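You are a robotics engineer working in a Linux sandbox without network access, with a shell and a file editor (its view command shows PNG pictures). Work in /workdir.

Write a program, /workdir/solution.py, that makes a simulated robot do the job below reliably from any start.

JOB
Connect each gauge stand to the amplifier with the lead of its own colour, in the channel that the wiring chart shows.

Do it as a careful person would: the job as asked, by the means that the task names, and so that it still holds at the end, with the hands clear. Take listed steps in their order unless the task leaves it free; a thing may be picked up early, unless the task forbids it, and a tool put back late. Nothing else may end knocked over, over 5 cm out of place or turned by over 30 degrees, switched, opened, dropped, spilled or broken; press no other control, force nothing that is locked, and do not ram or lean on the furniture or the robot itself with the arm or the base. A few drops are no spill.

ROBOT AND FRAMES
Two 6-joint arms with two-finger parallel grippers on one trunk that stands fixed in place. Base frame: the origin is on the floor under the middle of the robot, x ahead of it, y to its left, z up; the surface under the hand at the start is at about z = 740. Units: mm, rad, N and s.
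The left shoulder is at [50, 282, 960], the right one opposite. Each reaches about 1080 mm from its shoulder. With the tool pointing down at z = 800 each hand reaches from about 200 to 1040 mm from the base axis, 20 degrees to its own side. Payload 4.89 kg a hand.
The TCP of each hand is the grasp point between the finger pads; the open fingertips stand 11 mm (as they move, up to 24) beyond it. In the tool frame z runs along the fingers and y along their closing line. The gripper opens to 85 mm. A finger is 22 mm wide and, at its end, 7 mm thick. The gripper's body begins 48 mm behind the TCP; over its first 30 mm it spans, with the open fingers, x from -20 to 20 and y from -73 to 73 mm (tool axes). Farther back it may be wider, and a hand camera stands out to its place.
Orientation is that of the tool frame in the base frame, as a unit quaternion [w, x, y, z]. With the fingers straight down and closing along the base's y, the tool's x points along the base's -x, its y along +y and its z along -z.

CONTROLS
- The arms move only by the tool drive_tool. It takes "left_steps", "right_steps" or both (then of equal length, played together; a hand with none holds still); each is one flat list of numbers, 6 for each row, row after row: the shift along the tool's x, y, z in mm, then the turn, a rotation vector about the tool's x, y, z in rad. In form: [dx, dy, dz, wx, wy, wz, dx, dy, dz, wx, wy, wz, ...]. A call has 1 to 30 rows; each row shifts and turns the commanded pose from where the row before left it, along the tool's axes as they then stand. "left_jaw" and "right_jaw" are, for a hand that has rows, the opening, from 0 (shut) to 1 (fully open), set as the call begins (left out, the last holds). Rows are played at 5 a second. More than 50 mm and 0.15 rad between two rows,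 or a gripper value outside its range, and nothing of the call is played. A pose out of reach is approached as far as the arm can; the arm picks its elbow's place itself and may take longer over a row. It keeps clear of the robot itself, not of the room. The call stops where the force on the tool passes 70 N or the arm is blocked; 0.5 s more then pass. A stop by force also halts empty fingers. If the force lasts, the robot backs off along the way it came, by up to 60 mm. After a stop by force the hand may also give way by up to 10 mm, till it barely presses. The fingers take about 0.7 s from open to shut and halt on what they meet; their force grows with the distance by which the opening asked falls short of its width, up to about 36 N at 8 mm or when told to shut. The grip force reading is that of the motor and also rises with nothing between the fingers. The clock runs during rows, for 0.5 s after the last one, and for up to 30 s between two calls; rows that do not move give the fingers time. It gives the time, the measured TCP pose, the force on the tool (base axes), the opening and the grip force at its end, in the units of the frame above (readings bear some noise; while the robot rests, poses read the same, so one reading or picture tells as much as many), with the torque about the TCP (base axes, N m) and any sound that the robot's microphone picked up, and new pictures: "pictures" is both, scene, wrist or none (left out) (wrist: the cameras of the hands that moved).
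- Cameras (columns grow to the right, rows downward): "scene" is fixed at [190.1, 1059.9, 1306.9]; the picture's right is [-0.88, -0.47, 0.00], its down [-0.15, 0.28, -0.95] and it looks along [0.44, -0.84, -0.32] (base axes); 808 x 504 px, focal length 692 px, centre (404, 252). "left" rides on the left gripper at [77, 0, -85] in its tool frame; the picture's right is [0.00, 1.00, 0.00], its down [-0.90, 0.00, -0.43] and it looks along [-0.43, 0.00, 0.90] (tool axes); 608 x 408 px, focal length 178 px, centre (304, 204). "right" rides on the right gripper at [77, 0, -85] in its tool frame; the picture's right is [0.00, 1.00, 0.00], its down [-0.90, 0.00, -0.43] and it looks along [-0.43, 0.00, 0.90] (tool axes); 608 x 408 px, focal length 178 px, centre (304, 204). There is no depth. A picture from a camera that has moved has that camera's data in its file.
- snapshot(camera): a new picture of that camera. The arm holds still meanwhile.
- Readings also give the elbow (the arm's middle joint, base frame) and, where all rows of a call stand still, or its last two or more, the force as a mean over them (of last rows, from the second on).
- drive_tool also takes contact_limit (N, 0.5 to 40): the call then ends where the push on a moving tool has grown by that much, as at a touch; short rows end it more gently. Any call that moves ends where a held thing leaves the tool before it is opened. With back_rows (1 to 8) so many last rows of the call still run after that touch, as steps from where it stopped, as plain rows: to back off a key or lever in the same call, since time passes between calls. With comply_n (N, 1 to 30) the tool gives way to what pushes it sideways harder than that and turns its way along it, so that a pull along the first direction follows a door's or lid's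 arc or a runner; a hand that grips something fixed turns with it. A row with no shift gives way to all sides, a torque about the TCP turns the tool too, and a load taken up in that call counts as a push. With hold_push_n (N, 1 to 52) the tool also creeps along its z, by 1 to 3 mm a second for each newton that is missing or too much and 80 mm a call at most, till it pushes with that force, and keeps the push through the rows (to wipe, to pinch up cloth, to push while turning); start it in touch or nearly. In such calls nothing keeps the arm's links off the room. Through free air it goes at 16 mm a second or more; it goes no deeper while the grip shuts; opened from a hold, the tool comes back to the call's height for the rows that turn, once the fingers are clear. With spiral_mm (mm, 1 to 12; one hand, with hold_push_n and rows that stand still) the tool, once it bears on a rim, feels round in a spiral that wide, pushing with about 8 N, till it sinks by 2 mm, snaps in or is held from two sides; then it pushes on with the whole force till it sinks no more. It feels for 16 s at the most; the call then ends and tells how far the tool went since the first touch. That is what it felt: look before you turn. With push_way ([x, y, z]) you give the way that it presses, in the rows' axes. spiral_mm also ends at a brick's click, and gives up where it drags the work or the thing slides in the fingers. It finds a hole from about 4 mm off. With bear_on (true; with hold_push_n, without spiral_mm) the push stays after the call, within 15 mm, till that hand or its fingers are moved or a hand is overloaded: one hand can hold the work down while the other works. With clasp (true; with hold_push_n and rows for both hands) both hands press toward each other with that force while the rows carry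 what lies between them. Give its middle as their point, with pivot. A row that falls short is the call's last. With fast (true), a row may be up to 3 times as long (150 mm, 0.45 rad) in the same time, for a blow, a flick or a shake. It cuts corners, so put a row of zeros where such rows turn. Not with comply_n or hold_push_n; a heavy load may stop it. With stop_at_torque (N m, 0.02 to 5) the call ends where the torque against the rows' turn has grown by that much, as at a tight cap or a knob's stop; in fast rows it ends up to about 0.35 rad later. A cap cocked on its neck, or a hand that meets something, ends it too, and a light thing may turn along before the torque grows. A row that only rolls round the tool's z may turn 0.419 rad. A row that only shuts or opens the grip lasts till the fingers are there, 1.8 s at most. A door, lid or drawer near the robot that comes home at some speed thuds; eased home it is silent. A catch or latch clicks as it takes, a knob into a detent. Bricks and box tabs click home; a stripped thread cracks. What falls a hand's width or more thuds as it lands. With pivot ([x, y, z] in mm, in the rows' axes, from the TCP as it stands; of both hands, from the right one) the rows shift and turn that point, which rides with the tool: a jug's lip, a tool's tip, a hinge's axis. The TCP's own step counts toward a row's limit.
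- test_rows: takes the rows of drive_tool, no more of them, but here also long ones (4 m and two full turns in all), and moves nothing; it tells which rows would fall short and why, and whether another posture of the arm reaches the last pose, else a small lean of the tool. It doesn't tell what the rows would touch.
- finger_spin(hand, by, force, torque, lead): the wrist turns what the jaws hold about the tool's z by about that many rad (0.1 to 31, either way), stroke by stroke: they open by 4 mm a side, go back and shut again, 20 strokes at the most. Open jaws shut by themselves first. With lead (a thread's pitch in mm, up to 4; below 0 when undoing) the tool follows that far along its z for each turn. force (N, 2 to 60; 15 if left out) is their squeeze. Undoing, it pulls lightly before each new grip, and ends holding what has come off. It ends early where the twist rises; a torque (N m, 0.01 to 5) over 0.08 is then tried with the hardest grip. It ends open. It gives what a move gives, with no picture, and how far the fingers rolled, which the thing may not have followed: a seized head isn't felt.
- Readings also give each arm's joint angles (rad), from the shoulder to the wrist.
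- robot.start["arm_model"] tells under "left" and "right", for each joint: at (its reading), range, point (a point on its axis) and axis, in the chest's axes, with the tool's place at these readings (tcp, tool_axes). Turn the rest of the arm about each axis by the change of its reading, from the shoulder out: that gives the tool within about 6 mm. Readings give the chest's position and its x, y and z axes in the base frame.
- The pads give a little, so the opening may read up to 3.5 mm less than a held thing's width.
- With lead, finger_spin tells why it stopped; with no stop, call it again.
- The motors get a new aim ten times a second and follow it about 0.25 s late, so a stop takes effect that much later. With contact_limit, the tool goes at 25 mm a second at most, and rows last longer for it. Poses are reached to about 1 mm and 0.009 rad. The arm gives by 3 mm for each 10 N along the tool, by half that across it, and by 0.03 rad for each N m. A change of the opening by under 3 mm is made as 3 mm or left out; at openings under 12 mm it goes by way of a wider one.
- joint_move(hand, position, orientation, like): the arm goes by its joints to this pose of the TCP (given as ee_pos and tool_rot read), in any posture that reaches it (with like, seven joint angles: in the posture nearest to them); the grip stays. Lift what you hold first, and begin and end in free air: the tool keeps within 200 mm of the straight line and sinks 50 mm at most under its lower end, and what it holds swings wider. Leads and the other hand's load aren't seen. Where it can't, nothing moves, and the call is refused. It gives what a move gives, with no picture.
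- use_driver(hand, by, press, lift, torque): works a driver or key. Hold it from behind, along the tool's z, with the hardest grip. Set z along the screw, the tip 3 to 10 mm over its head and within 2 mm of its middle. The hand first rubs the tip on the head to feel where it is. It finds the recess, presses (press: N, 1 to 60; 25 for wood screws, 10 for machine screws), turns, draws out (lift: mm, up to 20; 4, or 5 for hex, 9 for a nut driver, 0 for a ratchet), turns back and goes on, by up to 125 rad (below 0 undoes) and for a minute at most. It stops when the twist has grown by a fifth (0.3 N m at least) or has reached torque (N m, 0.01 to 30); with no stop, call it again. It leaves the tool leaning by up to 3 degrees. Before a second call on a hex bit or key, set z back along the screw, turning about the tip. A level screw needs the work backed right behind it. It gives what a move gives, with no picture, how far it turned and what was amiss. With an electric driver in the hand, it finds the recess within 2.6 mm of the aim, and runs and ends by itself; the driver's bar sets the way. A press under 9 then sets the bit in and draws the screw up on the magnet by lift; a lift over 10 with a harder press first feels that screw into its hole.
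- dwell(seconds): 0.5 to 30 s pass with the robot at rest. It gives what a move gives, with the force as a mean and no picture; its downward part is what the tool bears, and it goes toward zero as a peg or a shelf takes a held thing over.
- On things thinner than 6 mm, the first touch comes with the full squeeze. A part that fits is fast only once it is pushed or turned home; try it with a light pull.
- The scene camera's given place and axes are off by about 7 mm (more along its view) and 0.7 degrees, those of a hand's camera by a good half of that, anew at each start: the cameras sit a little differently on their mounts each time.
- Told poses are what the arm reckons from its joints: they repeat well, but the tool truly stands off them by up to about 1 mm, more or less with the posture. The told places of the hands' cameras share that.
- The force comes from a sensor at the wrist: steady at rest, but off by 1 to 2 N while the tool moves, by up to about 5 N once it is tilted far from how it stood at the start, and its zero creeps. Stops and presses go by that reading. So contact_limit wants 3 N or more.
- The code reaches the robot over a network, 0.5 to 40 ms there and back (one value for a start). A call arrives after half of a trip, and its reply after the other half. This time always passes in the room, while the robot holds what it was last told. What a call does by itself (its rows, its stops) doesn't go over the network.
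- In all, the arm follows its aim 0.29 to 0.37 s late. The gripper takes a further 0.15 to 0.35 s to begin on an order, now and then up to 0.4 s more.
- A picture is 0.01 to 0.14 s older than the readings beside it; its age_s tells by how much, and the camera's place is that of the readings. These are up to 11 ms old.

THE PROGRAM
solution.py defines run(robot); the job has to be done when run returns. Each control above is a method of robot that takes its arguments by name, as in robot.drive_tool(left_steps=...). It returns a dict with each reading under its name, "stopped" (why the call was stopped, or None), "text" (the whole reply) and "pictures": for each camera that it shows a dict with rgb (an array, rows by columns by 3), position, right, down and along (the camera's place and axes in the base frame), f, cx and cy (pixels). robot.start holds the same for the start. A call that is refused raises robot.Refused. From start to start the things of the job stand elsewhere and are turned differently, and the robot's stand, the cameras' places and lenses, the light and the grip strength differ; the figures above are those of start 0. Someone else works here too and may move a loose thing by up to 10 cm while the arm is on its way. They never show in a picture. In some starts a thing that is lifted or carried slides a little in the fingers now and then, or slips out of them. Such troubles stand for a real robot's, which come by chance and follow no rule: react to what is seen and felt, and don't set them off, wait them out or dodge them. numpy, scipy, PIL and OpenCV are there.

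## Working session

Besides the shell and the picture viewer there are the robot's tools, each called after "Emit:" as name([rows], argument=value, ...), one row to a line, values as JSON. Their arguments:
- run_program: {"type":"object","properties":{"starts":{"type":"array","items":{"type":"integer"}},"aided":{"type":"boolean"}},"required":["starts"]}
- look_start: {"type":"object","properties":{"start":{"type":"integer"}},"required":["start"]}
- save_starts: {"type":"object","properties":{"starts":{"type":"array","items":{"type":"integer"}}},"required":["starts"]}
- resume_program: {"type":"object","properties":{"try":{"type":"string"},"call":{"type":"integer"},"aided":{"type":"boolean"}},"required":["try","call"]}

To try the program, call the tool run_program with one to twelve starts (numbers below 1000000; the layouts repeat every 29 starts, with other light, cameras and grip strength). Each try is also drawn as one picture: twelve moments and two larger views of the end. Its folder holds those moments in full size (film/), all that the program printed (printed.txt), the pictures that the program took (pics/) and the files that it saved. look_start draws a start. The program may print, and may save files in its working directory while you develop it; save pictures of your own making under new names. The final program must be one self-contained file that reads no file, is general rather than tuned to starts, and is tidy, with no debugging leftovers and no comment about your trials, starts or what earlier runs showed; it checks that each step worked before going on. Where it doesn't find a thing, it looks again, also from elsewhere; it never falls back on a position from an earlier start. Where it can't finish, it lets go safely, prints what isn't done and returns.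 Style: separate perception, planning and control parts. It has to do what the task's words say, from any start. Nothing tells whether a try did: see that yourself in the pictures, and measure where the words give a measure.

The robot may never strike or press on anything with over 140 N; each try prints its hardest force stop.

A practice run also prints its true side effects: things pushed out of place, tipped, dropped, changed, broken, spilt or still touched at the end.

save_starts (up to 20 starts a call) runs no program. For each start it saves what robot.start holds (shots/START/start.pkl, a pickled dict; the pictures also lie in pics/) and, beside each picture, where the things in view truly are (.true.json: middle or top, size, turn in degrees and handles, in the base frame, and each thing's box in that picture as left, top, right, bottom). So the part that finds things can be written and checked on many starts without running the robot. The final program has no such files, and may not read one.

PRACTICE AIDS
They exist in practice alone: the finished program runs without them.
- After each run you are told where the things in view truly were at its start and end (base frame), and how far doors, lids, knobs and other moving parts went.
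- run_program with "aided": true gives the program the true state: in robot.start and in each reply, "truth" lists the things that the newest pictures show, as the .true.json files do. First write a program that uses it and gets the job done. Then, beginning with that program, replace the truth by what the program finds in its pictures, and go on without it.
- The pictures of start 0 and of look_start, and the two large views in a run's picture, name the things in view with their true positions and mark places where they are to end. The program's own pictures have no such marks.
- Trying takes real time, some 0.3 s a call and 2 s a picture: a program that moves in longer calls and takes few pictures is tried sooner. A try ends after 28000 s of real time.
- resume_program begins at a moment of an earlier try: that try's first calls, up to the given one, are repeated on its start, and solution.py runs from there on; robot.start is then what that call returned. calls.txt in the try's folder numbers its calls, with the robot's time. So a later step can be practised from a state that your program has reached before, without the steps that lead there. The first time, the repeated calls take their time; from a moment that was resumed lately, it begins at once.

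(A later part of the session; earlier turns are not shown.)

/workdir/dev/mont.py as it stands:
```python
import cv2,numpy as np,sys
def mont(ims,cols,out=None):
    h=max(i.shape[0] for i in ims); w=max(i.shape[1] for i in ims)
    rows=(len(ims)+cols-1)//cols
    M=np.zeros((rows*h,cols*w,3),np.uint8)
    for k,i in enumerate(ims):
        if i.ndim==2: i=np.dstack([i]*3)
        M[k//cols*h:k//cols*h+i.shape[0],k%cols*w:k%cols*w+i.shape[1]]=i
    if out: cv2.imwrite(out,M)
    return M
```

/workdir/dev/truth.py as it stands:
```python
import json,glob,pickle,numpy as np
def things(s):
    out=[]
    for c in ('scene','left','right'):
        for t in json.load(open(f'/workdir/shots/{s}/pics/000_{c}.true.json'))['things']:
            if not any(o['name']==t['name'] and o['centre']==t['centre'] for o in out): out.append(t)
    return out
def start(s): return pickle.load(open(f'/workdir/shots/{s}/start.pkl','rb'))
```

```bash
cd /workdir/dev; python3 -c "
from mont import *
ims=[]
for s in list(range(20,32)):
    i=cv2.imread(f'../shots/{s}/pics/000_scene.png'); i=cv2.resize(i,None,fx=.75,fy=.75,interpolation=cv2.INTER_AREA)
    cv2.putText(i,str(s),(5,25),0,1,(0,0,255),2); ims.append(i)
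mont(ims,3,f'm0.png')
i=cv2.imread('../shots/7/pics/000_scene.png')[200:440,30:560]
j=cv2.imread('../shots/2/pics/000_scene.png')[200:440,270:800]
mont([cv2.resize(k,None,fx=3,fy=3,interpolation=cv2.INTER_CUBIC) for k in (i,j)],1,'m1.png')
from truth import *
for s in list(range(32))+[58,59,60]:
    T=things(s)
    for t in T:
        if 'ampl' in t['name']: print(s,t)
for s in (0,29,58,1,30,59):
    print(s,[(t['name'][0],t['centre']) for t in things(s)][:6], start(s)['left_ee_pos'], start(s)['pictures']['left']['f'])
"
```

```text
2 {'name': 'gauge amplifier', 'centre': [841.0, -98.0, 776.0], 'size': [210.0, 110.0, 72.0], 'yaw': -91.0, 'tilt': 0, 'foot_top_z': [740.0, 812.0], 'box': [414, 269, 570, 365]}
5 {'name': 'gauge amplifier', 'centre': [836.0, 50.0, 776.0], 'size': [210.0, 110.0, 72.0], 'yaw': -90.0, 'tilt': 0, 'foot_top_z': [740.0, 812.0], 'box': [322, 265, 411, 321]}
15 {'name': 'gauge amplifier', 'centre': [857.0, -71.0, 776.0], 'size': [210.0, 110.0, 72.0], 'yaw': -100.0, 'tilt': 0, 'foot_top_z': [740.0, 812.0], 'box': [434, 255, 531, 335]}
16 {'name': 'gauge amplifier', 'centre': [932.0, 48.0, 776.0], 'size': [210.0, 110.0, 72.0], 'yaw': -89.0, 'tilt': 0, 'foot_top_z': [740.0, 812.0], 'box': [230, 261, 385, 358]}
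28 {'name': 'gauge amplifier', 'centre': [841.0, -50.0, 776.0], 'size': [210.0, 110.0, 72.0], 'yaw': -92.0, 'tilt': 0, 'foot_top_z': [740.0, 812.0], 'box': [219, 274, 384, 379]}
30 {'name': 'gauge amplifier', 'centre': [836.0, -50.0, 776.0], 'size': [210.0, 110.0, 72.0], 'yaw': -90.0, 'tilt': 0, 'foot_top_z': [740.0, 812.0], 'box': [263, 268, 377, 337]}
31 {'name': 'gauge amplifier', 'centre': [841.0, -98.0, 776.0], 'size': [210.0, 110.0, 72.0], 'yaw': -91.0, 'tilt': 0, 'foot_top_z': [740.0, 812.0], 'box': [402, 252, 549, 367]}
59 {'name': 'gauge amplifier', 'centre': [836.0, -50.0, 776.0], 'size': [210.0, 110.0, 72.0], 'yaw': -90.0, 'tilt': 0, 'foot_top_z': [740.0, 812.0], 'box': [388, 204, 534, 327]}
0 [('r', [670.0, -226.0, 743.0]), ('r', [657.0, -70.0, 747.0]), ('r', [699.0, -72.0, 747.0]), ('b', [808.0, 224.0, 743.0]), ('b', [760.0, 82.0, 747.0]), ('b', [798.0, 67.0, 747.0])] [560.2, 247.0, 1033.8] 178.2
29 [('r', [670.0, -226.0, 743.0]), ('r', [657.0, -70.0, 747.0]), ('r', [699.0, -72.0, 747.0]), ('b', [808.0, 224.0, 743.0]), ('b', [760.0, 82.0, 747.0]), ('b', [798.0, 67.0, 747.0])] [602.3, 237.0, 1045.4] 178.2
58 [('r', [670.0, -226.0, 743.0]), ('r', [657.0, -70.0, 747.0]), ('r', [699.0, -72.0, 747.0]), ('b', [808.0, 224.0, 743.0]), ('b', [760.0, 82.0, 747.0]), ('b', [798.0, 67.0, 747.0])] [571.1, 342.9, 1057.4] 178.2
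1 [('r', [586.0, -271.0, 742.0]), ('r', [605.0, -116.0, 747.0]), ('r', [645.0, -127.0, 747.0]), ('b', [768.0, 269.0, 743.0]), ('b', [755.0, 114.0, 747.0]), ('b', [797.0, 116.0, 747.0])] [644.5, 234.6, 1052.4] 178.2
30 [('r', [586.0, -271.0, 742.0]), ('r', [605.0, -116.0, 747.0]), ('r', [645.0, -127.0, 747.0]), ('b', [768.0, 269.0, 743.0]), ('b', [755.0, 114.0, 747.0]), ('b', [797.0, 116.0, 747.0])] [513.9, 223.3, 1100.0] 178.2
59 [('r', [586.0, -271.0, 742.0]), ('r', [605.0, -116.0, 747.0]), ('r', [645.0, -127.0, 747.0]), ('b', [768.0, 269.0, 743.0]), ('b', [755.0, 114.0, 747.0]), ('b', [797.0, 116.0, 747.0])] [623.8, 203.3, 1030.3] 178.2
```

View /workdir/dev/m0.png

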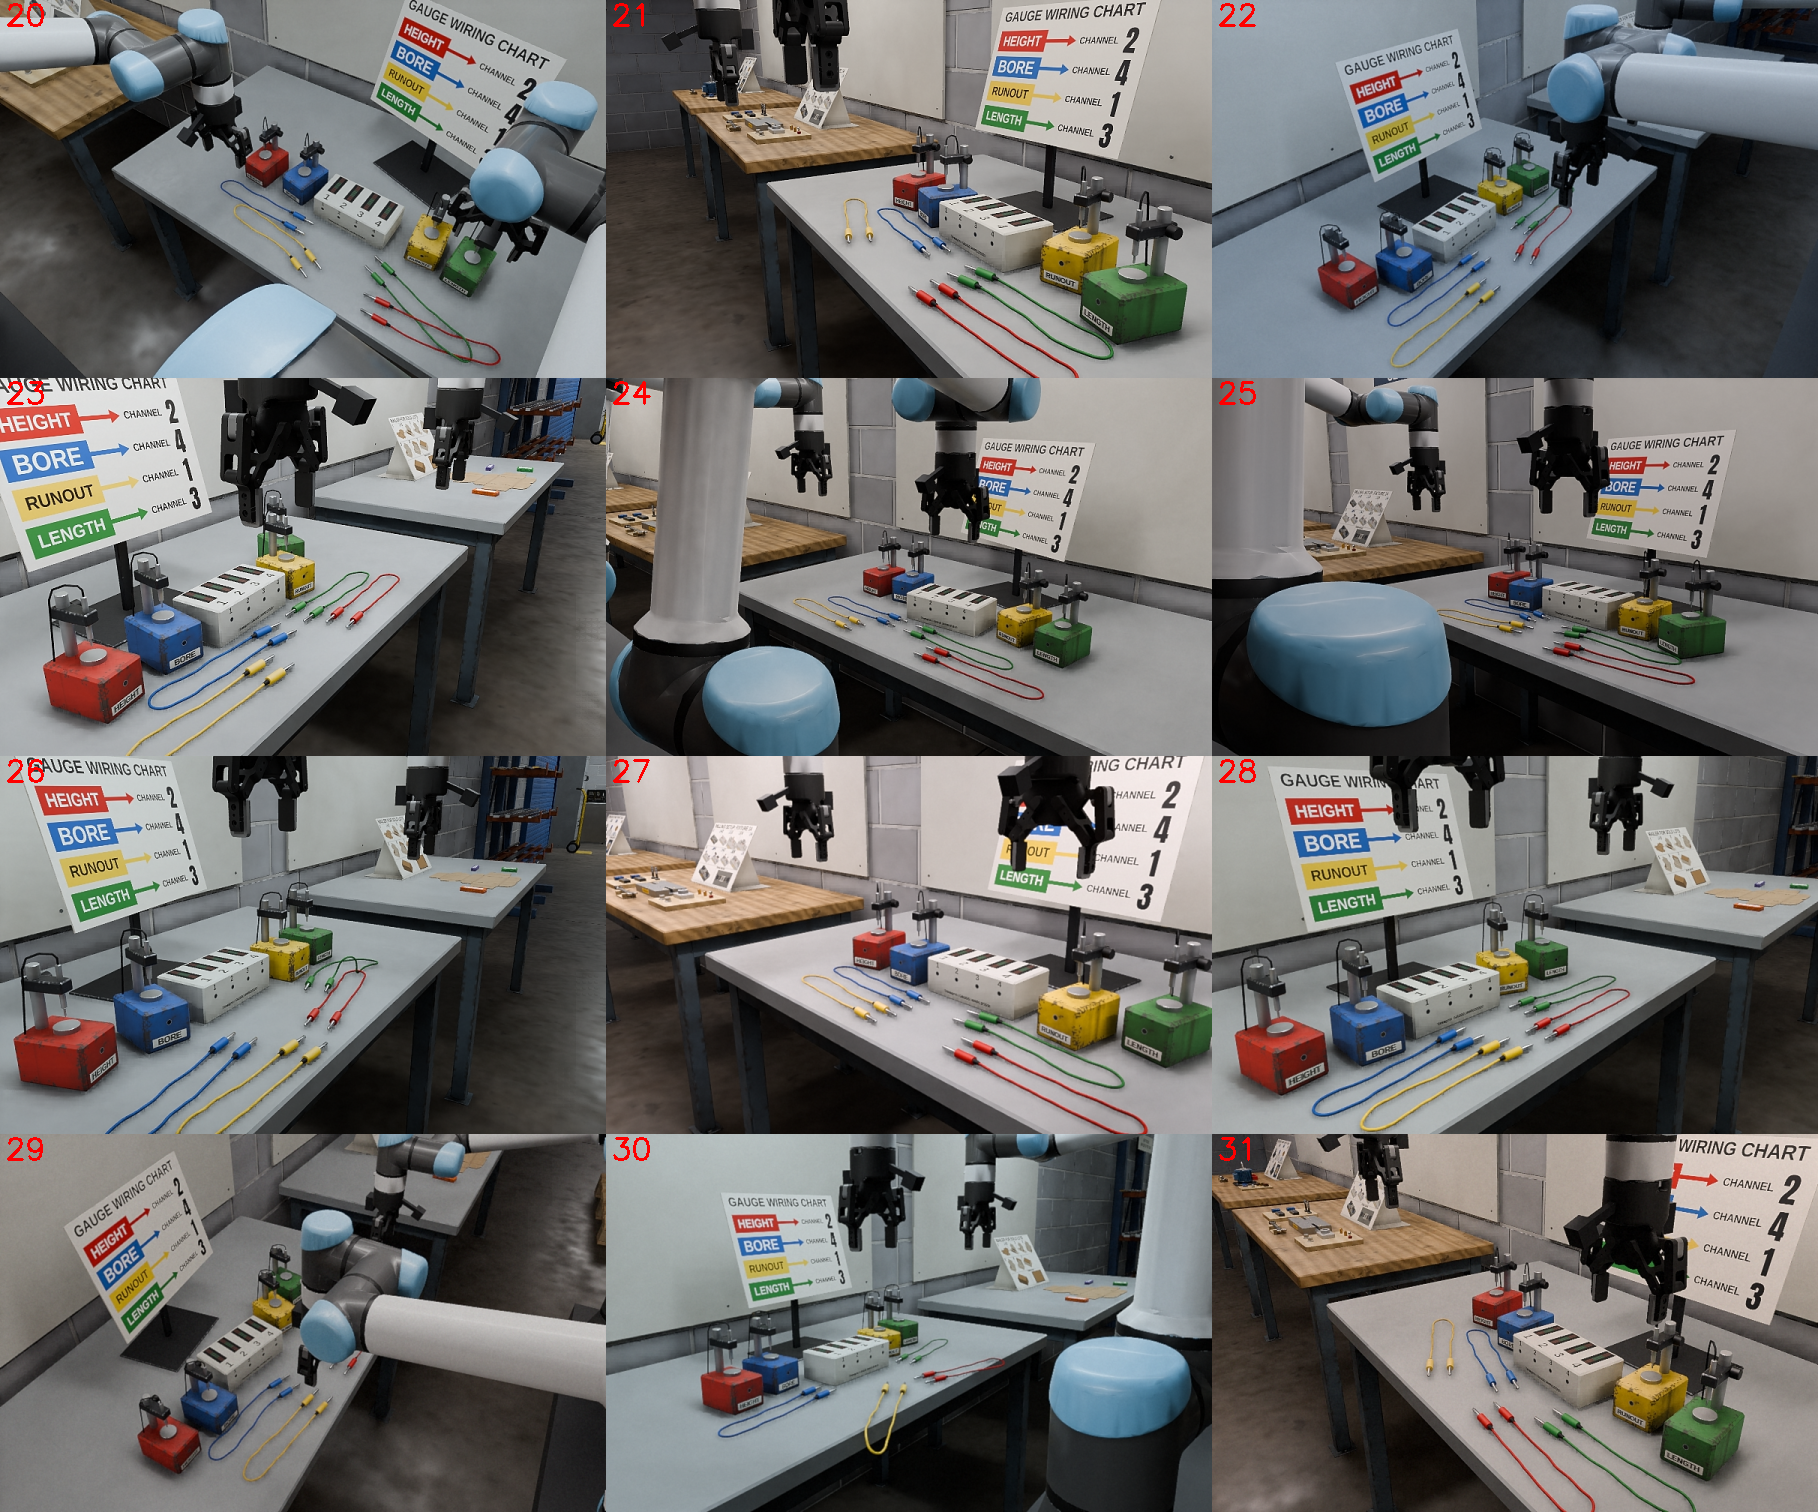

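View /workdir/dev/m1.png

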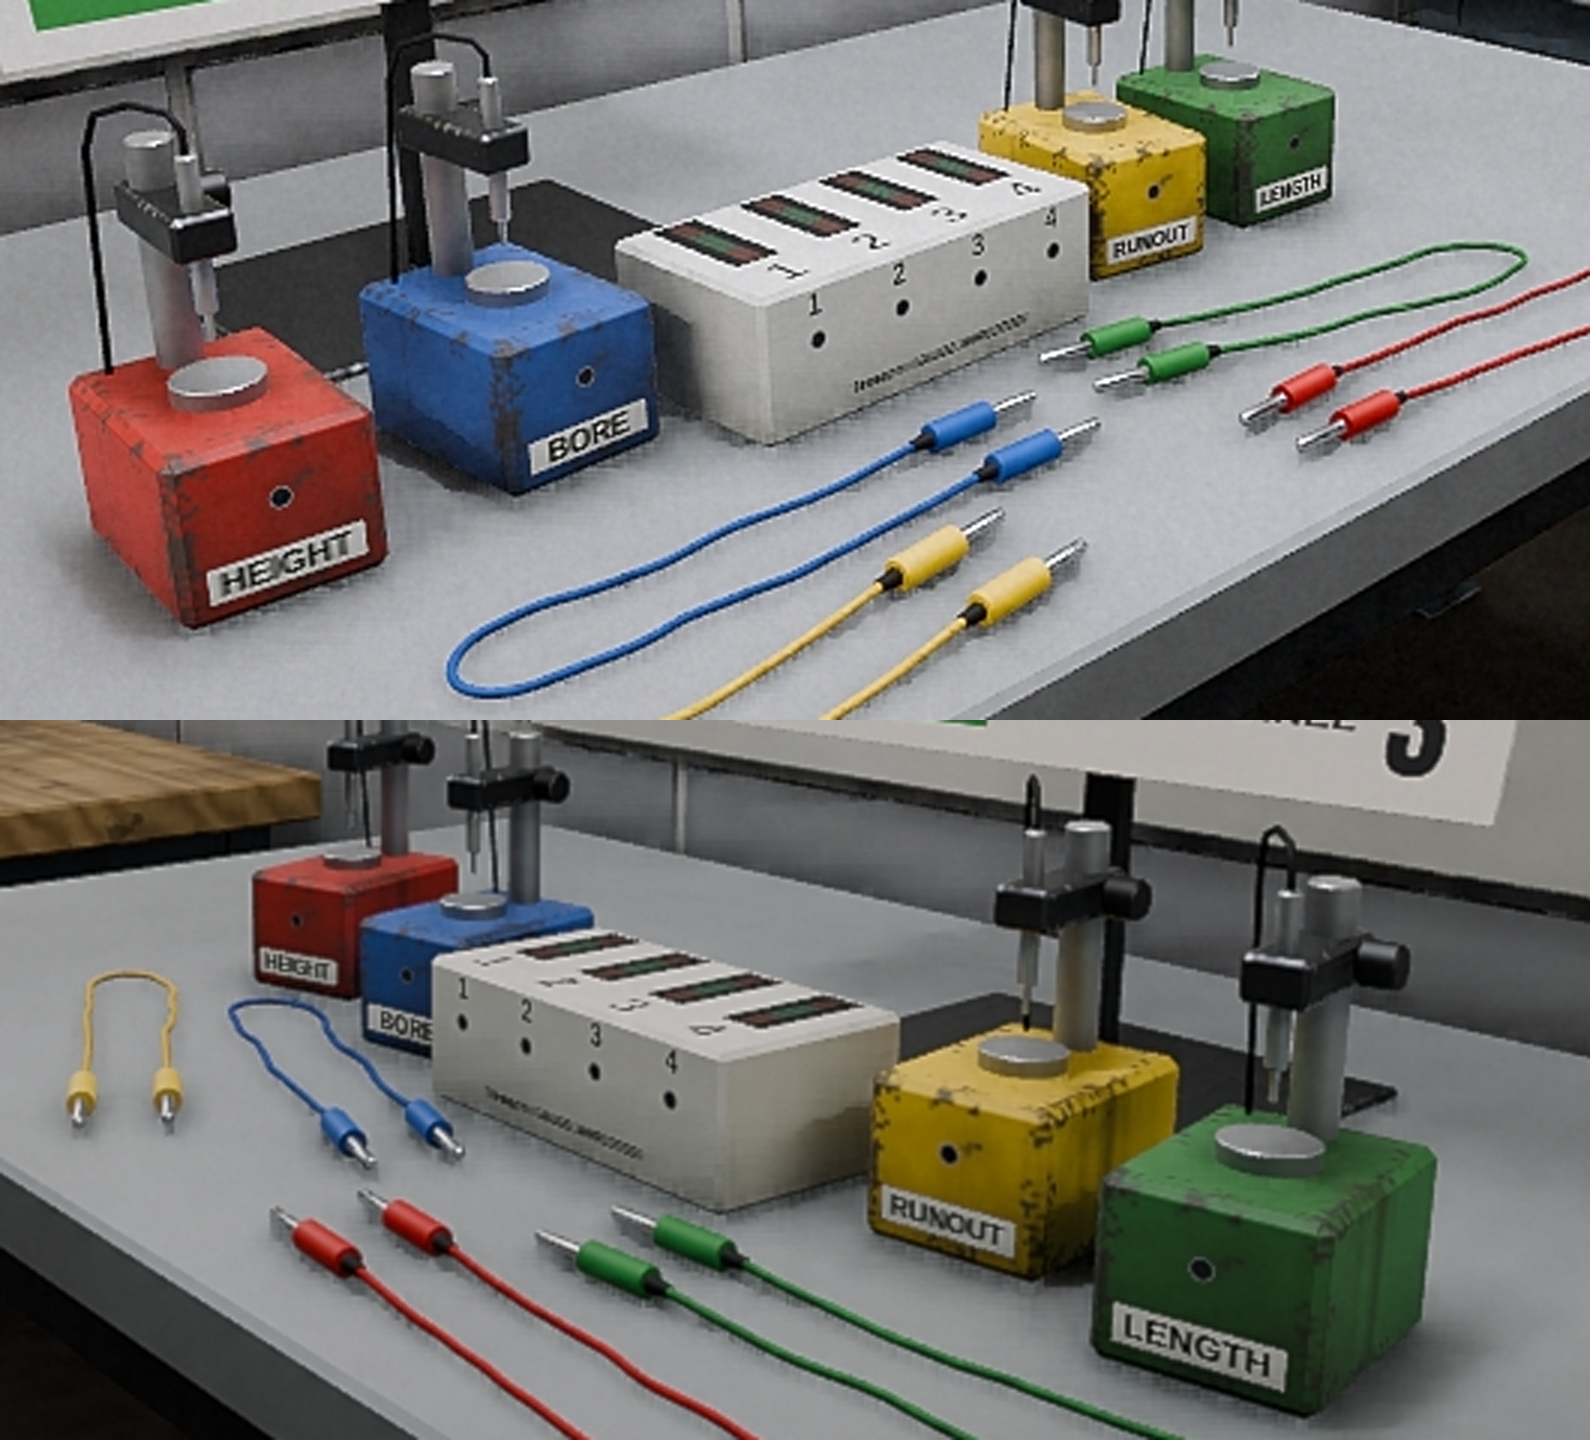

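```bash
cd /workdir/dev; cat > kin.py <<'E'
import numpy as np
from scipy.spatial.transform import Rotation as Rot
from truth import *
def tool_rot(yaw,tilt):
    d=np.array([np.cos(yaw),np.sin(yaw),0]); up=np.array([0,0,1.])
    z=np.sin(tilt)*d-np.cos(tilt)*up; x=-np.cos(tilt)*d-np.sin(tilt)*up
    return np.column_stack([x,np.cross(z,x),z])
class Arm:
    def __init__(s,m,chest):
        s.at=np.array(m['at']); s.rng=np.array(m['range']); s.pt=np.array(m['point'])+chest; s.ax=np.array(m['axis'])
        s.tcp=np.array(m['tcp'])+chest; s.R=np.array(m['tool_axes']).T
    def fk(s,q):
        R=np.eye(3); t=np.zeros(3); P=[];A=[]
        for i in range(7):
            P.append(R@s.pt[i]+t); A.append(R@s.ax[i])
            r=Rot.from_rotvec(s.ax[i]*(q[i]-s.at[i])).as_matrix()
            t=R@(s.pt[i]-r@s.pt[i])+t; R=R@r
        return R@s.tcp+t,R@s.R,np.array(P),np.array(A)
    def ik(s,p,R,q):
        q=np.array(q,float)
        for it in range(100):
            p0,R0,P,A=s.fk(q)
            e=np.r_[(p-p0)/300,Rot.from_matrix(R@R0.T).as_rotvec()]
            if np.abs(e).max()<1e-3: return q
            J=np.vstack([np.cross(A,p0-P).T/300,A.T])
            dq=J.T@np.linalg.solve(J@J.T+1e-3*np.eye(6),e)
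            q=np.clip(q+dq*min(1,.25/np.abs(dq).max()),s.rng[:,0],s.rng[:,1])
        return None
if __name__=='__main__':
    st=start(0)
    A=Arm(st['arm_model']['left'],np.array(st['chest position']))
    for tilt in (20,30,40):
      for yaw,z in ((0,800),(15,800),(90,765),(-90,765),(130,765),(-130,765),(180,765)):
        print('tilt',tilt,'yaw',yaw)
        for x in (600,700,800,900):
            row=[]
            for y in range(-500,501,100):
                q=A.at.copy(); q[6]-=np.radians(yaw)*-1
                q=A.ik(np.array([x,y,z]),tool_rot(np.radians(yaw),np.radians(tilt)),q)
                row.append('  - ' if q is None else '%4.1f'%q[3])
            print('  ',x,' '.join(row))
E
python3 kin.py
```

```text
tilt 20 yaw 0
   600   -    -   0.8  1.2  1.5  1.8  2.0  2.1  2.2  2.3  2.3
   700   -    -   0.4  0.9  1.3  1.5  1.7  1.9  1.9  2.0  2.0
   800   -    -    -   0.4  0.9  1.2  1.4  1.5  1.6  1.7  1.7
   900   -    -    -    -   0.2  0.7  1.0  1.2  1.3  1.3  1.3
tilt 20 yaw 15
   600   -    -   0.7  1.2  1.5  1.7  1.9  2.1  2.2  2.3  2.3
   700   -    -    -   0.9  1.2  1.5  1.7  1.8  1.9  2.0  2.0
   800   -    -    -   0.2  0.8  1.1  1.4  1.5  1.6  1.7  1.6
   900   -    -    -    -    -   0.7  0.9  1.1  1.2  1.3  1.3
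tilt 20 yaw 90
   600   -    -    -   0.6  1.1  1.4  1.6  1.8  1.9  2.0  2.1
   700   -    -    -    -   0.7  1.1  1.3  1.5  1.6  1.7  1.7
   800   -    -    -    -    -   0.5  0.9  1.1  1.3  1.4  1.4
   900   -    -    -    -    -    -    -   0.6  0.8  0.9  0.9
tilt 20 yaw -90
   600   -   0.3  0.9  1.3  1.6  1.8  1.9  2.0  2.0  2.0  2.0
   700   -    -   0.5  1.0  1.2  1.4  1.6  1.7  1.7  1.7  1.7
   800   -    -    -   0.3  0.8  1.1  1.2  1.3  1.4  1.4  1.3
   900   -    -    -    -    -   0.5  0.7  0.9  0.9  0.9  0.8
tilt 20 yaw 130
   600   -    -    -   0.4  0.9  1.3  1.5  1.7  1.8  1.9  1.9
   700   -    -    -    -   0.4  0.9  1.1  1.3  1.5  1.5  1.6
   800   -    -    -    -    -    -   0.6  0.9  1.0  1.1  1.2
   900   -    -    -    -    -    -    -    -   0.3  0.5  0.5
tilt 20 yaw -130
   600   -    -   0.6  1.1  1.3  1.6  1.7  1.8  1.9  1.9  1.8
   700   -    -    -   0.6  1.0  1.2  1.4  1.5  1.5  1.5  1.5
   800   -    -    -    -   0.3  0.7  1.0  1.1  1.1  1.1  1.1
   900   -    -    -    -    -    -    -   0.4  0.5  0.5  0.4
tilt 20 yaw 180
   600   -    -    -    -    -    -    -    -    -   1.8  1.8
   700   -    -    -    -    -    -    -    -    -   1.4  1.4
   800   -    -    -    -    -    -    -    -    -   1.0  1.0
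   900   -    -    -    -    -    -    -    -    -    -    - 
tilt 30 yaw 0
   600   -   0.1  0.9  1.3  1.6  1.9  2.1  2.2  2.3  2.4  2.4
   700   -    -   0.6  1.1  1.4  1.6  1.8  1.9  2.0  2.1  2.1
   800   -    -    -   0.6  1.0  1.3  1.5  1.6  1.7  1.8  1.8
   900   -    -    -    -   0.5  0.9  1.1  1.3  1.4  1.4  1.4
tilt 30 yaw 15
   600   -    -   0.8  1.2  1.5  1.8  2.0  2.2  2.3  2.3  2.3
   700   -    -   0.3  0.9  1.3  1.5  1.7  1.9  2.0  2.1  2.1
   800   -    -    -   0.4  0.9  1.2  1.4  1.6  1.7  1.8  1.8
   900   -    -    -    -   0.3  0.8  1.1  1.2  1.3  1.4  1.4
tilt 30 yaw 90
   600   -    -    -   0.1  0.9  1.3  1.5  1.7  1.9  2.0  2.0
   700   -    -    -    -   0.4  0.9  1.2  1.4  1.6  1.7  1.7
   800   -    -    -    -    -   0.2  0.8  1.1  1.2  1.3  1.4
   900   -    -    -    -    -    -    -   0.4  0.7  0.9  0.9
tilt 30 yaw -90
   600   -   0.6  1.1  1.4  1.6  1.8  1.9  2.0  2.0  2.0  1.9
   700   -    -   0.7  1.1  1.3  1.5  1.6  1.7  1.7  1.7  1.6
   800   -    -    -   0.6  0.9  1.1  1.3  1.4  1.4  1.4  1.3
   900   -    -    -    -    -   0.6  0.8  0.9  0.9  0.9  0.8
tilt 30 yaw 130
   600   -    -    -    -   0.6  1.1  1.3  1.5  1.7  1.8  1.8
   700   -    -    -    -    -   0.6  0.9  1.2  1.3  1.4  1.5
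   800   -    -    -    -    -    -    -   0.6  0.9  1.0  1.0
   900   -    -    -    -    -    -    -    -    -    -   0.2
tilt 30 yaw -130
   600   -    -   0.7  1.1  1.3  1.5  1.7  1.7  1.8  1.8  1.7
   700   -    -    -   0.6  0.9  1.2  1.3  1.4  1.4  1.4  1.3
   800   -    -    -    -   0.1  0.6  0.9  1.0  1.0  1.0  0.9
   900   -    -    -    -    -    -    -    -    -    -    - 
tilt 30 yaw 180
   600   -    -    -    -    -    -    -    -    -   1.6  1.6
   700   -    -    -    -    -    -    -    -    -   1.2  1.2
   800   -    -    -    -    -    -    -    -    -   0.7  0.7
   900   -    -    -    -    -    -    -    -    -    -    - 
tilt 40 yaw 0
   600   -   0.3  1.0  1.4  1.7  1.9  2.1  2.3  2.4  2.4  2.4
   700   -    -   0.7  1.1  1.4  1.7  1.9  2.0  2.1  2.1  2.1
   800   -    -    -   0.8  1.1  1.4  1.6  1.7  1.8  1.8  1.8
   900   -    -    -    -   0.7  1.0  1.2  1.4  1.5  1.5  1.5
tilt 40 yaw 15
   600   -    -   0.8  1.3  1.6  1.8  2.0  2.2  2.3  2.4  2.4
   700   -    -   0.4  1.0  1.3  1.6  1.8  2.0  2.1  2.1  2.1
   800   -    -    -   0.6  1.0  1.3  1.5  1.7  1.8  1.8  1.8
   900   -    -    -    -   0.5  0.9  1.2  1.3  1.4  1.5  1.5
tilt 40 yaw 90
   600   -    -    -    -   0.7  1.1  1.4  1.7  1.8  2.0  2.0
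   700   -    -    -    -    -   0.8  1.1  1.4  1.5  1.7  1.7
   800   -    -    -    -    -    -   0.6  1.0  1.2  1.3  1.4
   900   -    -    -    -    -    -    -   0.2  0.6  0.8  0.9
tilt 40 yaw -90
   600   -   0.7  1.2  1.5  1.7  1.9  2.0  2.0  2.0  2.0  1.9
   700   -    -   0.8  1.1  1.4  1.6  1.7  1.7  1.7  1.7  1.6
   800   -    -    -   0.7  1.0  1.2  1.3  1.4  1.4  1.3  1.2
   900   -    -    -    -   0.3  0.7  0.8  0.9  0.9  0.9  0.7
tilt 40 yaw 130
   600   -    -    -    -    -   0.8  1.1  1.4  1.5  1.7  1.7
   700   -    -    -    -    -    -   0.7  1.0  1.2  1.3  1.3
   800   -    -    -    -    -    -    -   0.2  0.6  0.8  0.9
   900   -    -    -    -    -    -    -    -    -    -    - 
tilt 40 yaw -130
   600   -    -   0.7  1.1  1.3  1.5  1.6  1.7  1.7  1.6  1.6
   700   -    -    -   0.6  0.9  1.1  1.2  1.3  1.3  1.3  1.2
   800   -    -    -    -    -   0.5  0.7  0.8  0.8  0.8  0.7
   900   -    -    -    -    -    -    -    -    -    -    - 
tilt 40 yaw 180
   600   -    -    -    -    -    -    -    -    -   1.5  1.5
   700   -    -    -    -    -    -    -    -    -   1.0  1.0
   800   -    -    -    -    -    -    -    -    -   0.3  0.2
   900   -    -    -    -    -    -    -    -    -    -    - 
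```

```bash
cd /workdir/dev; cat > xlib.py <<'E'
import numpy as np, pickle, time, math
from scipy.spatial.transform import Rotation as Rot
UP=np.array([0,0,1.]); rad=np.radians
def tool_rot(yaw,tilt):
    d=np.array([np.cos(yaw),np.sin(yaw),0])
    z=np.sin(tilt)*d-np.cos(tilt)*UP; x=-np.cos(tilt)*d-np.sin(tilt)*UP
    return np.column_stack([x,np.cross(z,x),z])
def q2R(q): return Rot.from_quat([q[1],q[2],q[3],q[0]]).as_matrix()
class Rig:
    def __init__(s,robot):
        s.r=robot; s.last=dict(robot.start); s.log=[]; s.t0=time.time()
    def pose(s,h): return np.array(s.last[h+'_ee_pos']),q2R(s.last[h+'_tool_rot'])
    def note(s,rep,tag=''):
        s.last.update(rep); s.log.append((tag,rep))
        return rep
    def rows(s,h,p,R,step=45,turn=.14,n=None):
        p0,R0=s.pose(h); w=Rot.from_matrix(R0.T@R).as_rotvec(); d=np.array(p)-p0
        n=n or max(1,math.ceil(np.linalg.norm(d)/step),math.ceil(np.linalg.norm(w)/turn))
        return [list(map(float,np.r_[(R0@Rot.from_rotvec(w*i/n).as_matrix()).T@d/n,w/n])) for i in range(n)]
    def drive(s,h,rows,jaw=None,tag='',**k):
        a={h+'_steps':[float(v) for r in rows for v in r]}
        if jaw is not None: a[h+'_jaw']=float(jaw)
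        rep=s.note(s.r.drive_tool(**a,**k),tag)
        print('%-14s t=%.1f rt=%.0f'%(tag,rep['time'],time.time()-s.t0),h,rep[h+'_ee_pos'],rep[h+'_tool_rot'],'F',rep[h+'_force'],'T',rep[h+'_wrist_torque'],'w',rep[h+'_grip_width'],rep[h+'_grasp_force'],rep['stopped'],{k:v for k,v in rep.items() if 'sound' in k or 'heard' in k})
        return rep
    def go(s,h,p,R,jaw=None,tag='',step=45,turn=.14,rest=0,**k):
        return s.drive(h,s.rows(h,p,R,step,turn)+[[0]*6]*rest,jaw,tag,**k)
    def snap(s,c,tag=''):
        rep=s.r.snapshot(camera=c); s.log.append((tag,dict(s.last,**rep))); return rep
    def save(s): pickle.dump(s.log,open('log.pkl','wb'))
E
cat > e1.py <<'E'
def run(robot):
    g=Rig(robot)
    try:
        L='left'
        r=g.go(L,[700,150,980],tool_rot(0,0),tag='over',pictures='wrist',rest=2); print(r['text']); print(r.keys())
        r=g.snap(L,'snap'); print(r['text'], r.keys())
        g.go(L,[700,150,920],tool_rot(0,rad(-10)),tag='over2',pictures='wrist',rest=2)
        g.go(L,[780,100,1000],tool_rot(0,rad(80)),tag='chart',pictures='both',rest=2)
        g.go(L,[780,100,1000],tool_rot(0,rad(50)),tag='chart2',pictures='wrist',rest=2)
        for y in (361,234,50):
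            g.go(L,[740,y,850],tool_rot(0,rad(35)),tag='far',pictures='wrist',rest=2)
            g.go(L,[790,y,815],tool_rot(0,rad(35)),tag='near',pictures='wrist',rest=2)
            g.go(L,[740,y,850],tool_rot(0,rad(35)),tag='far')
        R=tool_rot(rad(-95),rad(30))
        g.go(L,[702,90,860],R,tag='plug',jaw=.5,pictures='wrist',rest=2)
        g.go(L,[702,90,800],R,tag='plug',jaw=.4,pictures='both',rest=2)
        g.drive(L,[[0]*6]*6,jaw=0,tag='shut',pictures='both')
        g.go(L,[702,90,755],R,tag='touch',step=5,contact_limit=4,pictures='both')
    finally: g.save()
E
cat xlib.py e1.py > ../solution.py; sed -i 's/g.go(L,\[702,90,755\]/g.go(L,[730,150,800],R,tag="mv");g.go(L,[745,150,750]/' ../solution.py
```

```text
(no output)
```

Emit:
run_program(starts=[0], aided=true)

```text
start 0: the program ran to its end; ended at 34 s after 19 calls; force stops 0; side effects: none; picture: runs/004_start0/film.png
truly, at the start (base frame, mm): red lead middle [670.0, -226.0, 743.0]; red plug middle [657.0, -70.0, 747.0], turned 3.0 degrees; red plug middle [699.0, -72.0, 747.0], turned 3.0 degrees; blue lead middle [808.0, 224.0, 743.0]; blue plug middle [760.0, 82.0, 747.0], turned -19.0 degrees; blue plug middle [798.0, 67.0, 747.0], turned 157.0 degrees; yellow lead middle [706.0, 235.0, 743.0]; yellow plug middle [660.0, 86.0, 747.0], turned 164.0 degrees; yellow plug middle [702.0, 80.0, 747.0], turned -5.0 degrees; green lead middle [751.0, -245.0, 743.0]; green plug middle [735.0, -90.0, 747.0], turned 5.0 degrees; green plug middle [777.0, -92.0, 747.0], turned 175.0 degrees; gauge stand middle [925.0, -141.0, 834.0], turned -109.0 degrees; gauge stand middle [961.0, -271.0, 834.0], turned -101.0 degrees; gauge stand middle [889.0, 234.0, 834.0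], turned -94.0 degrees; gauge stand middle [907.0, 361.0, 834.0], turned -93.0 degrees
truly, at the end (base frame, mm): red lead middle [670.0, -226.0, 743.0]; red plug middle [657.0, -70.0, 747.0], turned 3.0 degrees; red plug middle [699.0, -72.0, 747.0], turned 3.0 degrees; blue lead middle [808.0, 224.0, 743.0]; blue plug middle [760.0, 82.0, 747.0], turned -19.0 degrees; blue plug middle [798.0, 67.0, 747.0], turned 157.0 degrees; yellow lead middle [706.0, 235.0, 743.0]; yellow plug middle [660.0, 86.0, 747.0], turned 164.0 degrees; yellow plug middle [702.0, 80.0, 747.0], turned -5.0 degrees; green lead middle [751.0, -245.0, 743.0]; green plug middle [735.0, -90.0, 747.0], turned 5.0 degrees; green plug middle [777.0, -92.0, 747.0], turned 175.0 degrees; gauge stand middle [889.0, 234.0, 834.0], turned -94.0 degrees; gauge amplifier middle [922.0, 44.0, 776.0], turned -102.0 degrees; gauge stand middle [907.0, 361.0, 834.0], turned -93.0 degrees; gauge stand middle [925.0, -141.0, 834.0], turned -109.0 degrees
 -0.1, 0.9] T [0.03, 0.01, 0.01] w 85.0 0.0 None {}
chart          t=6.9 rt=8 left [780.1, 100.2, 999.9] [0.643, -0.002, 0.766, -0.002] F [-0.9, -0.9, 0.7] T [-0.05, -0.03, 0.16] w 85.0 0.0 None {}
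chart2         t=8.9 rt=10 left [779.6, 99.8, 999.5] [0.422, 0.001, 0.907, 0.002] F [0.0, -0.8, 0.7] T [0.0, 0.02, 0.1] w 85.0 0.1 None {}
far            t=11.4 rt=12 left [740.9, 360.8, 849.8] [0.299, 0.002, 0.954, -0.001] F [0.8, -1.1, 0.8] T [0.08, 0.12, 0.1] w 85.0 0.0 None {}
near           t=12.9 rt=13 left [789.2, 361.1, 815.3] [0.303, -0.003, 0.953, -0.001] F [0.6, -0.7, 1.0] T [0.03, 0.1, 0.07] w 85.0 0.1 None {}
far            t=14.0 rt=14 left [740.8, 361.5, 849.9] [0.302, 0.003, 0.953, 0.001] F [0.4, -0.8, 0.5] T [0.05, 0.05, 0.07] w 85.0 0.1 None {}
far            t=15.7 rt=16 left [740.1, 233.3, 850.3] [0.297, -0.002, 0.955, 0.0] F [0.9, -0.6, 1.1] T [0.02, 0.18, 0.05] w 85.0 0.0 None {}
near           t=17.2 rt=18 left [789.6, 234.5, 815.2] [0.303, 0.002, 0.953, 0.0] F [0.7, -1.0, 0.9] T [0.06, 0.11, 0.09] w 85.0 0.1 None {}
far            t=18.3 rt=18 left [740.8, 233.6, 849.7] [0.3, -0.002, 0.954, 0.001] F [0.5, -0.7, 1.0] T [0.03, 0.12, 0.06] w 85.0 0.1 None {}
far            t=20.4 rt=20 left [739.5, 49.8, 850.7] [0.3, 0.001, 0.954, -0.003] F [0.3, -0.4, 0.9] T [-0.01, 0.08, 0.04] w 85.0 0.1 None {}
near           t=21.9 rt=22 left [790.0, 50.2, 815.1] [0.302, 0.001, 0.953, 0.002] F [0.5, -0.8, 1.0] T [0.03, 0.1, 0.07] w 85.0 0.0 None {}
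far            t=23.0 rt=22 left [740.2, 50.2, 849.9] [0.301, -0.003, 0.954, -0.001] F [0.3, -0.7, 1.3] T [0.05, 0.12, 0.06] w 85.0 0.1 None {}
plug           t=26.5 rt=25 left [701.5, 90.4, 860.3] [0.172, 0.713, 0.651, -0.193] F [-0.1, -2.0, 1.6] T [0.46, -0.02, 0.02] w 42.0 0.1 None {}
plug           t=28.0 rt=27 left [702.9, 90.0, 799.9] [0.178, 0.712, 0.653, -0.188] F [-0.4, -1.5, 1.4] T [0.38, -0.04, 0.04] w 33.9 0.1 None {}
shut           t=30.3 rt=30 left [702.9, 90.0, 799.9] [0.178, 0.712, 0.653, -0.188] F [-0.4, -1.4, 1.2] T [0.35, -0.05, 0.05] w 0.0 27.3 None {}
mv             t=31.4 rt=31 left [730.1, 150.3, 799.7] [0.172, 0.712, 0.653, -0.192] F [0.4, -2.4, 1.5] T [0.5, 0.05, -0.02] w 0.0 27.1 None {}
touch          t=33.9 rt=34 left [741.1, 149.9, 765.7] [0.173, 0.712, 0.653, -0.192] F [0.5, -2.6, 3.3] T [0.51, -0.02, 0.02] w 0.0 27.9 stopped in row 10 (left hand): the force on the tool changed by as much as was asked; the commanded pose now lies on the row's line, as far along as the tool got {}
```

```bash
cd /workdir; ls runs/004_start0 runs/004_start0/pics; head -c 3500 runs/004_start0/printed.txt; cat runs/004_start0/calls.txt | head -5 | cut -c1-300; cd dev; python3 -c "
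from mont import *
import glob
f=sorted(glob.glob('../runs/004_start0/pics/*left.png'))
ims=[]
for a in f[1:]:
    i=cv2.imread(a); cv2.putText(i,a.split('/')[-1],(5,25),0,.7,(0,0,255),2); ims.append(i)
mont(ims,3,'m0.png')"
```

```text
runs/004_start0:
calls.txt
film
film.png
log.pkl
pics
printed.txt
solution.py

runs/004_start0/pics:
000_left.json
000_left.png
000_right.json
000_right.png
000_scene.json
000_scene.png
001_left.json
001_left.png
002_left.json
002_left.png
003_left.json
003_left.png
004_left.json
004_left.png
004_scene.json
004_scene.png
005_left.json
005_left.png
006_left.json
006_left.png
007_left.json
007_left.png
010_left.json
010_left.png
011_left.json
011_left.png
014_left.json
014_left.png
015_left.json
015_left.png
017_left.json
017_left.png
019_left.json
019_left.png
019_scene.json
019_scene.png
020_left.json
020_left.png
020_scene.json
020_scene.png
022_left.json
022_left.png
022_scene.json
022_scene.png
over           t=1.9 rt=2 left [699.8, 150.0, 980.1] [0.0, 0.002, 1.0, 0.0] F [0.2, 0.0, 1.1] T [0.01, 0.03, 0.01] w 85.0 0.0 None {}
time: 1.9
left_ee_pos: [699.8, 150.0, 980.1]
left_tool_rot: [0.0, 0.002, 1.0, 0.0]
left_force: [0.2, 0.0, 1.1]
left_mean force: [0.77, -0.51, 1.36]
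left_wrist_torque: [0.01, 0.03, 0.01]
left_grip_width: 85.0
left_grasp_force: 0.0
left_joint angles: [0.206, 0.503, 0.0, 1.353, 1.855, 1.571, 0.202]
left_elbow: [259.1, 371.2, 1332.0]
right_ee_pos: [646.6, -264.7, 1024.8]
right_tool_rot: [0.0, 0.0, 1.0, 0.0]
right_force: [0.0, -0.8, -0.3]
right_mean force: [-0.02, -0.78, -0.22]
right_wrist_torque: [0.1, 0.0, -0.01]
right_grip_width: 85.0
right_grasp_force: 0.0
right_joint angles: [0.037, 0.271, 0.0, 1.566, 1.836, 1.571, 0.037]
right_elbow: [172.9, -409.0, 1370.0]
left joints allow a turn about the tool's z of: [3.142, -2.793]
chest position: [-0.1, 0.0, 959.8]
chest axes: [[1.0, -0.0001, 0.0], [0.0001, 1.0, 0.0], [0.0, 0.0, 1.0]]
dict_keys(['stopped', 'text', 'time', 'left_ee_pos', 'left_tool_rot', 'left_force', 'left_mean force', 'left_wrist_torque', 'left_grip_width', 'left_grasp_force', 'left_joint angles', 'left_elbow', 'right_ee_pos', 'right_tool_rot', 'right_force', 'right_mean force', 'right_wrist_torque', 'right_grip_width', 'right_grasp_force', 'right_joint angles', 'right_elbow', "left joints allow a turn about the tool's z of", 'chest position', 'chest axes', 'truth', 'pictures'])
taken dict_keys(['stopped', 'text', 'taken', 'truth', 'pictures'])
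over2          t=3.4 rt=4 left [700.3, 150.4, 920.4] [-0.086, -0.003, 0.996, 0.001] F [0.2, -0.1, 0.9] T [0.03, 0.01, 0.01] w 85.0 0.0 None {}
chart          t=6.9 rt=8 left [780.1, 100.2, 999.9] [0.643, -0.002, 0.766, -0.002] F [-0.9, -0.9, 0.7] T [-0.05, -0.03, 0.16] w 85.0 0.0 None {}
chart2         t=8.9 rt=10 left [779.6, 99.8, 999.5] [0.422, 0.001, 0.907, 0.002] F [0.0, -0.8, 0.7] T [0.0, 0.02, 0.1] w 85.0 0.1 None {}
far            t=11.4 rt=12 left [740.9, 360.8, 849.8] [0.299, 0.002, 0.954, -0.001] F [0.8, -1.1, 0.8] T [0.08, 0.12, 0.1] w 85.0 0.0 None {}
near           t=12.9 rt=13 left [789.2, 361.1, 815.3] [0.303, -0.003, 0.953, -0.001] F [0.6, -0.7, 1.0] T [0.03, 0.1, 0.07] w 85.0 0.1 None {}
far            t=14.0 rt=14 left [740.8, 361.5, 849.9] [0.302, 0.003, 0.953, 0.001] F [0.4, -0.8, 0.5] T [0.05, 0.05, 0.07] w 85.0 0.1 None {}
far            t=15.7 rt=16 left [740.1, 233.3, 850.3] [0.297, -0.002, 0.955, 0.0] F [0.9, -0.6, 1.1] T [0.02, 0.18, 0.05] w 85.0 0.0 None {}
near           t=17.2 rt=18 left [789.6, 234.5, 815.2] [0.303, 0.002, 0.953, 0.0] F [0.7, -1.0, 0.9] T [0.06, 0.11, 0.09] w 85.0 0.1 None {}
far            t=18.3 rt=18 left [740.8, 233.6, 849.7] [0.3, -0.002, 0.954, 0.001] F [0.5, -0.7, 1.0] T [0.03, 0.12, 0.06] w 85.0 0.1 None {}
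far            t=20.4 rt=20 left [739.5, 49.8, 850.7] [0.3, 0.001, 0.954, -0.003] F [0.3, -0.4, 0.9] T [-0.01, 0.08, 0.04] w 85.0 0.1 None {}
near           t=21.9 rt=22 left [790.0, 50.2, 815.1] [0.302, 0.001, 0.953, 0.002] F [0.5, -0.8, 1.0] T [0.03, 0.1, 0.07] w 85.0 0.0 None {}
far            t=23.0 rt=22 left [740.2, 50.2, 849.9] [0.301, -0.003, 0.954, -0.001] F [0.3, -0.7, 1.3] T [0.05, 0.12, 0.06] w 85.0 0.1 None {}
plug           t=26.5 rt=25 left [701.5, 90.4, 860.3] [0.172, 0.713, 0.651, -0.193] F [-0.1, -2.0, 1.6] T [0.46, -0.02, 0.02] w 42.0 0.1 None {}
plug           t=28.0 rt=27 left [702.9, 90.0, 799.9] [0.178, 0.712, 0.653, -0.188] F [-0.4, -1.5, 1.4] T [0.38, -0.04, 0.04] w 33.9 0.11 1.9 s drive_tool
2 1.9 s snapshot
3 3.4 s drive_tool
4 6.9 s drive_tool
5 8.9 s drive_tool
```

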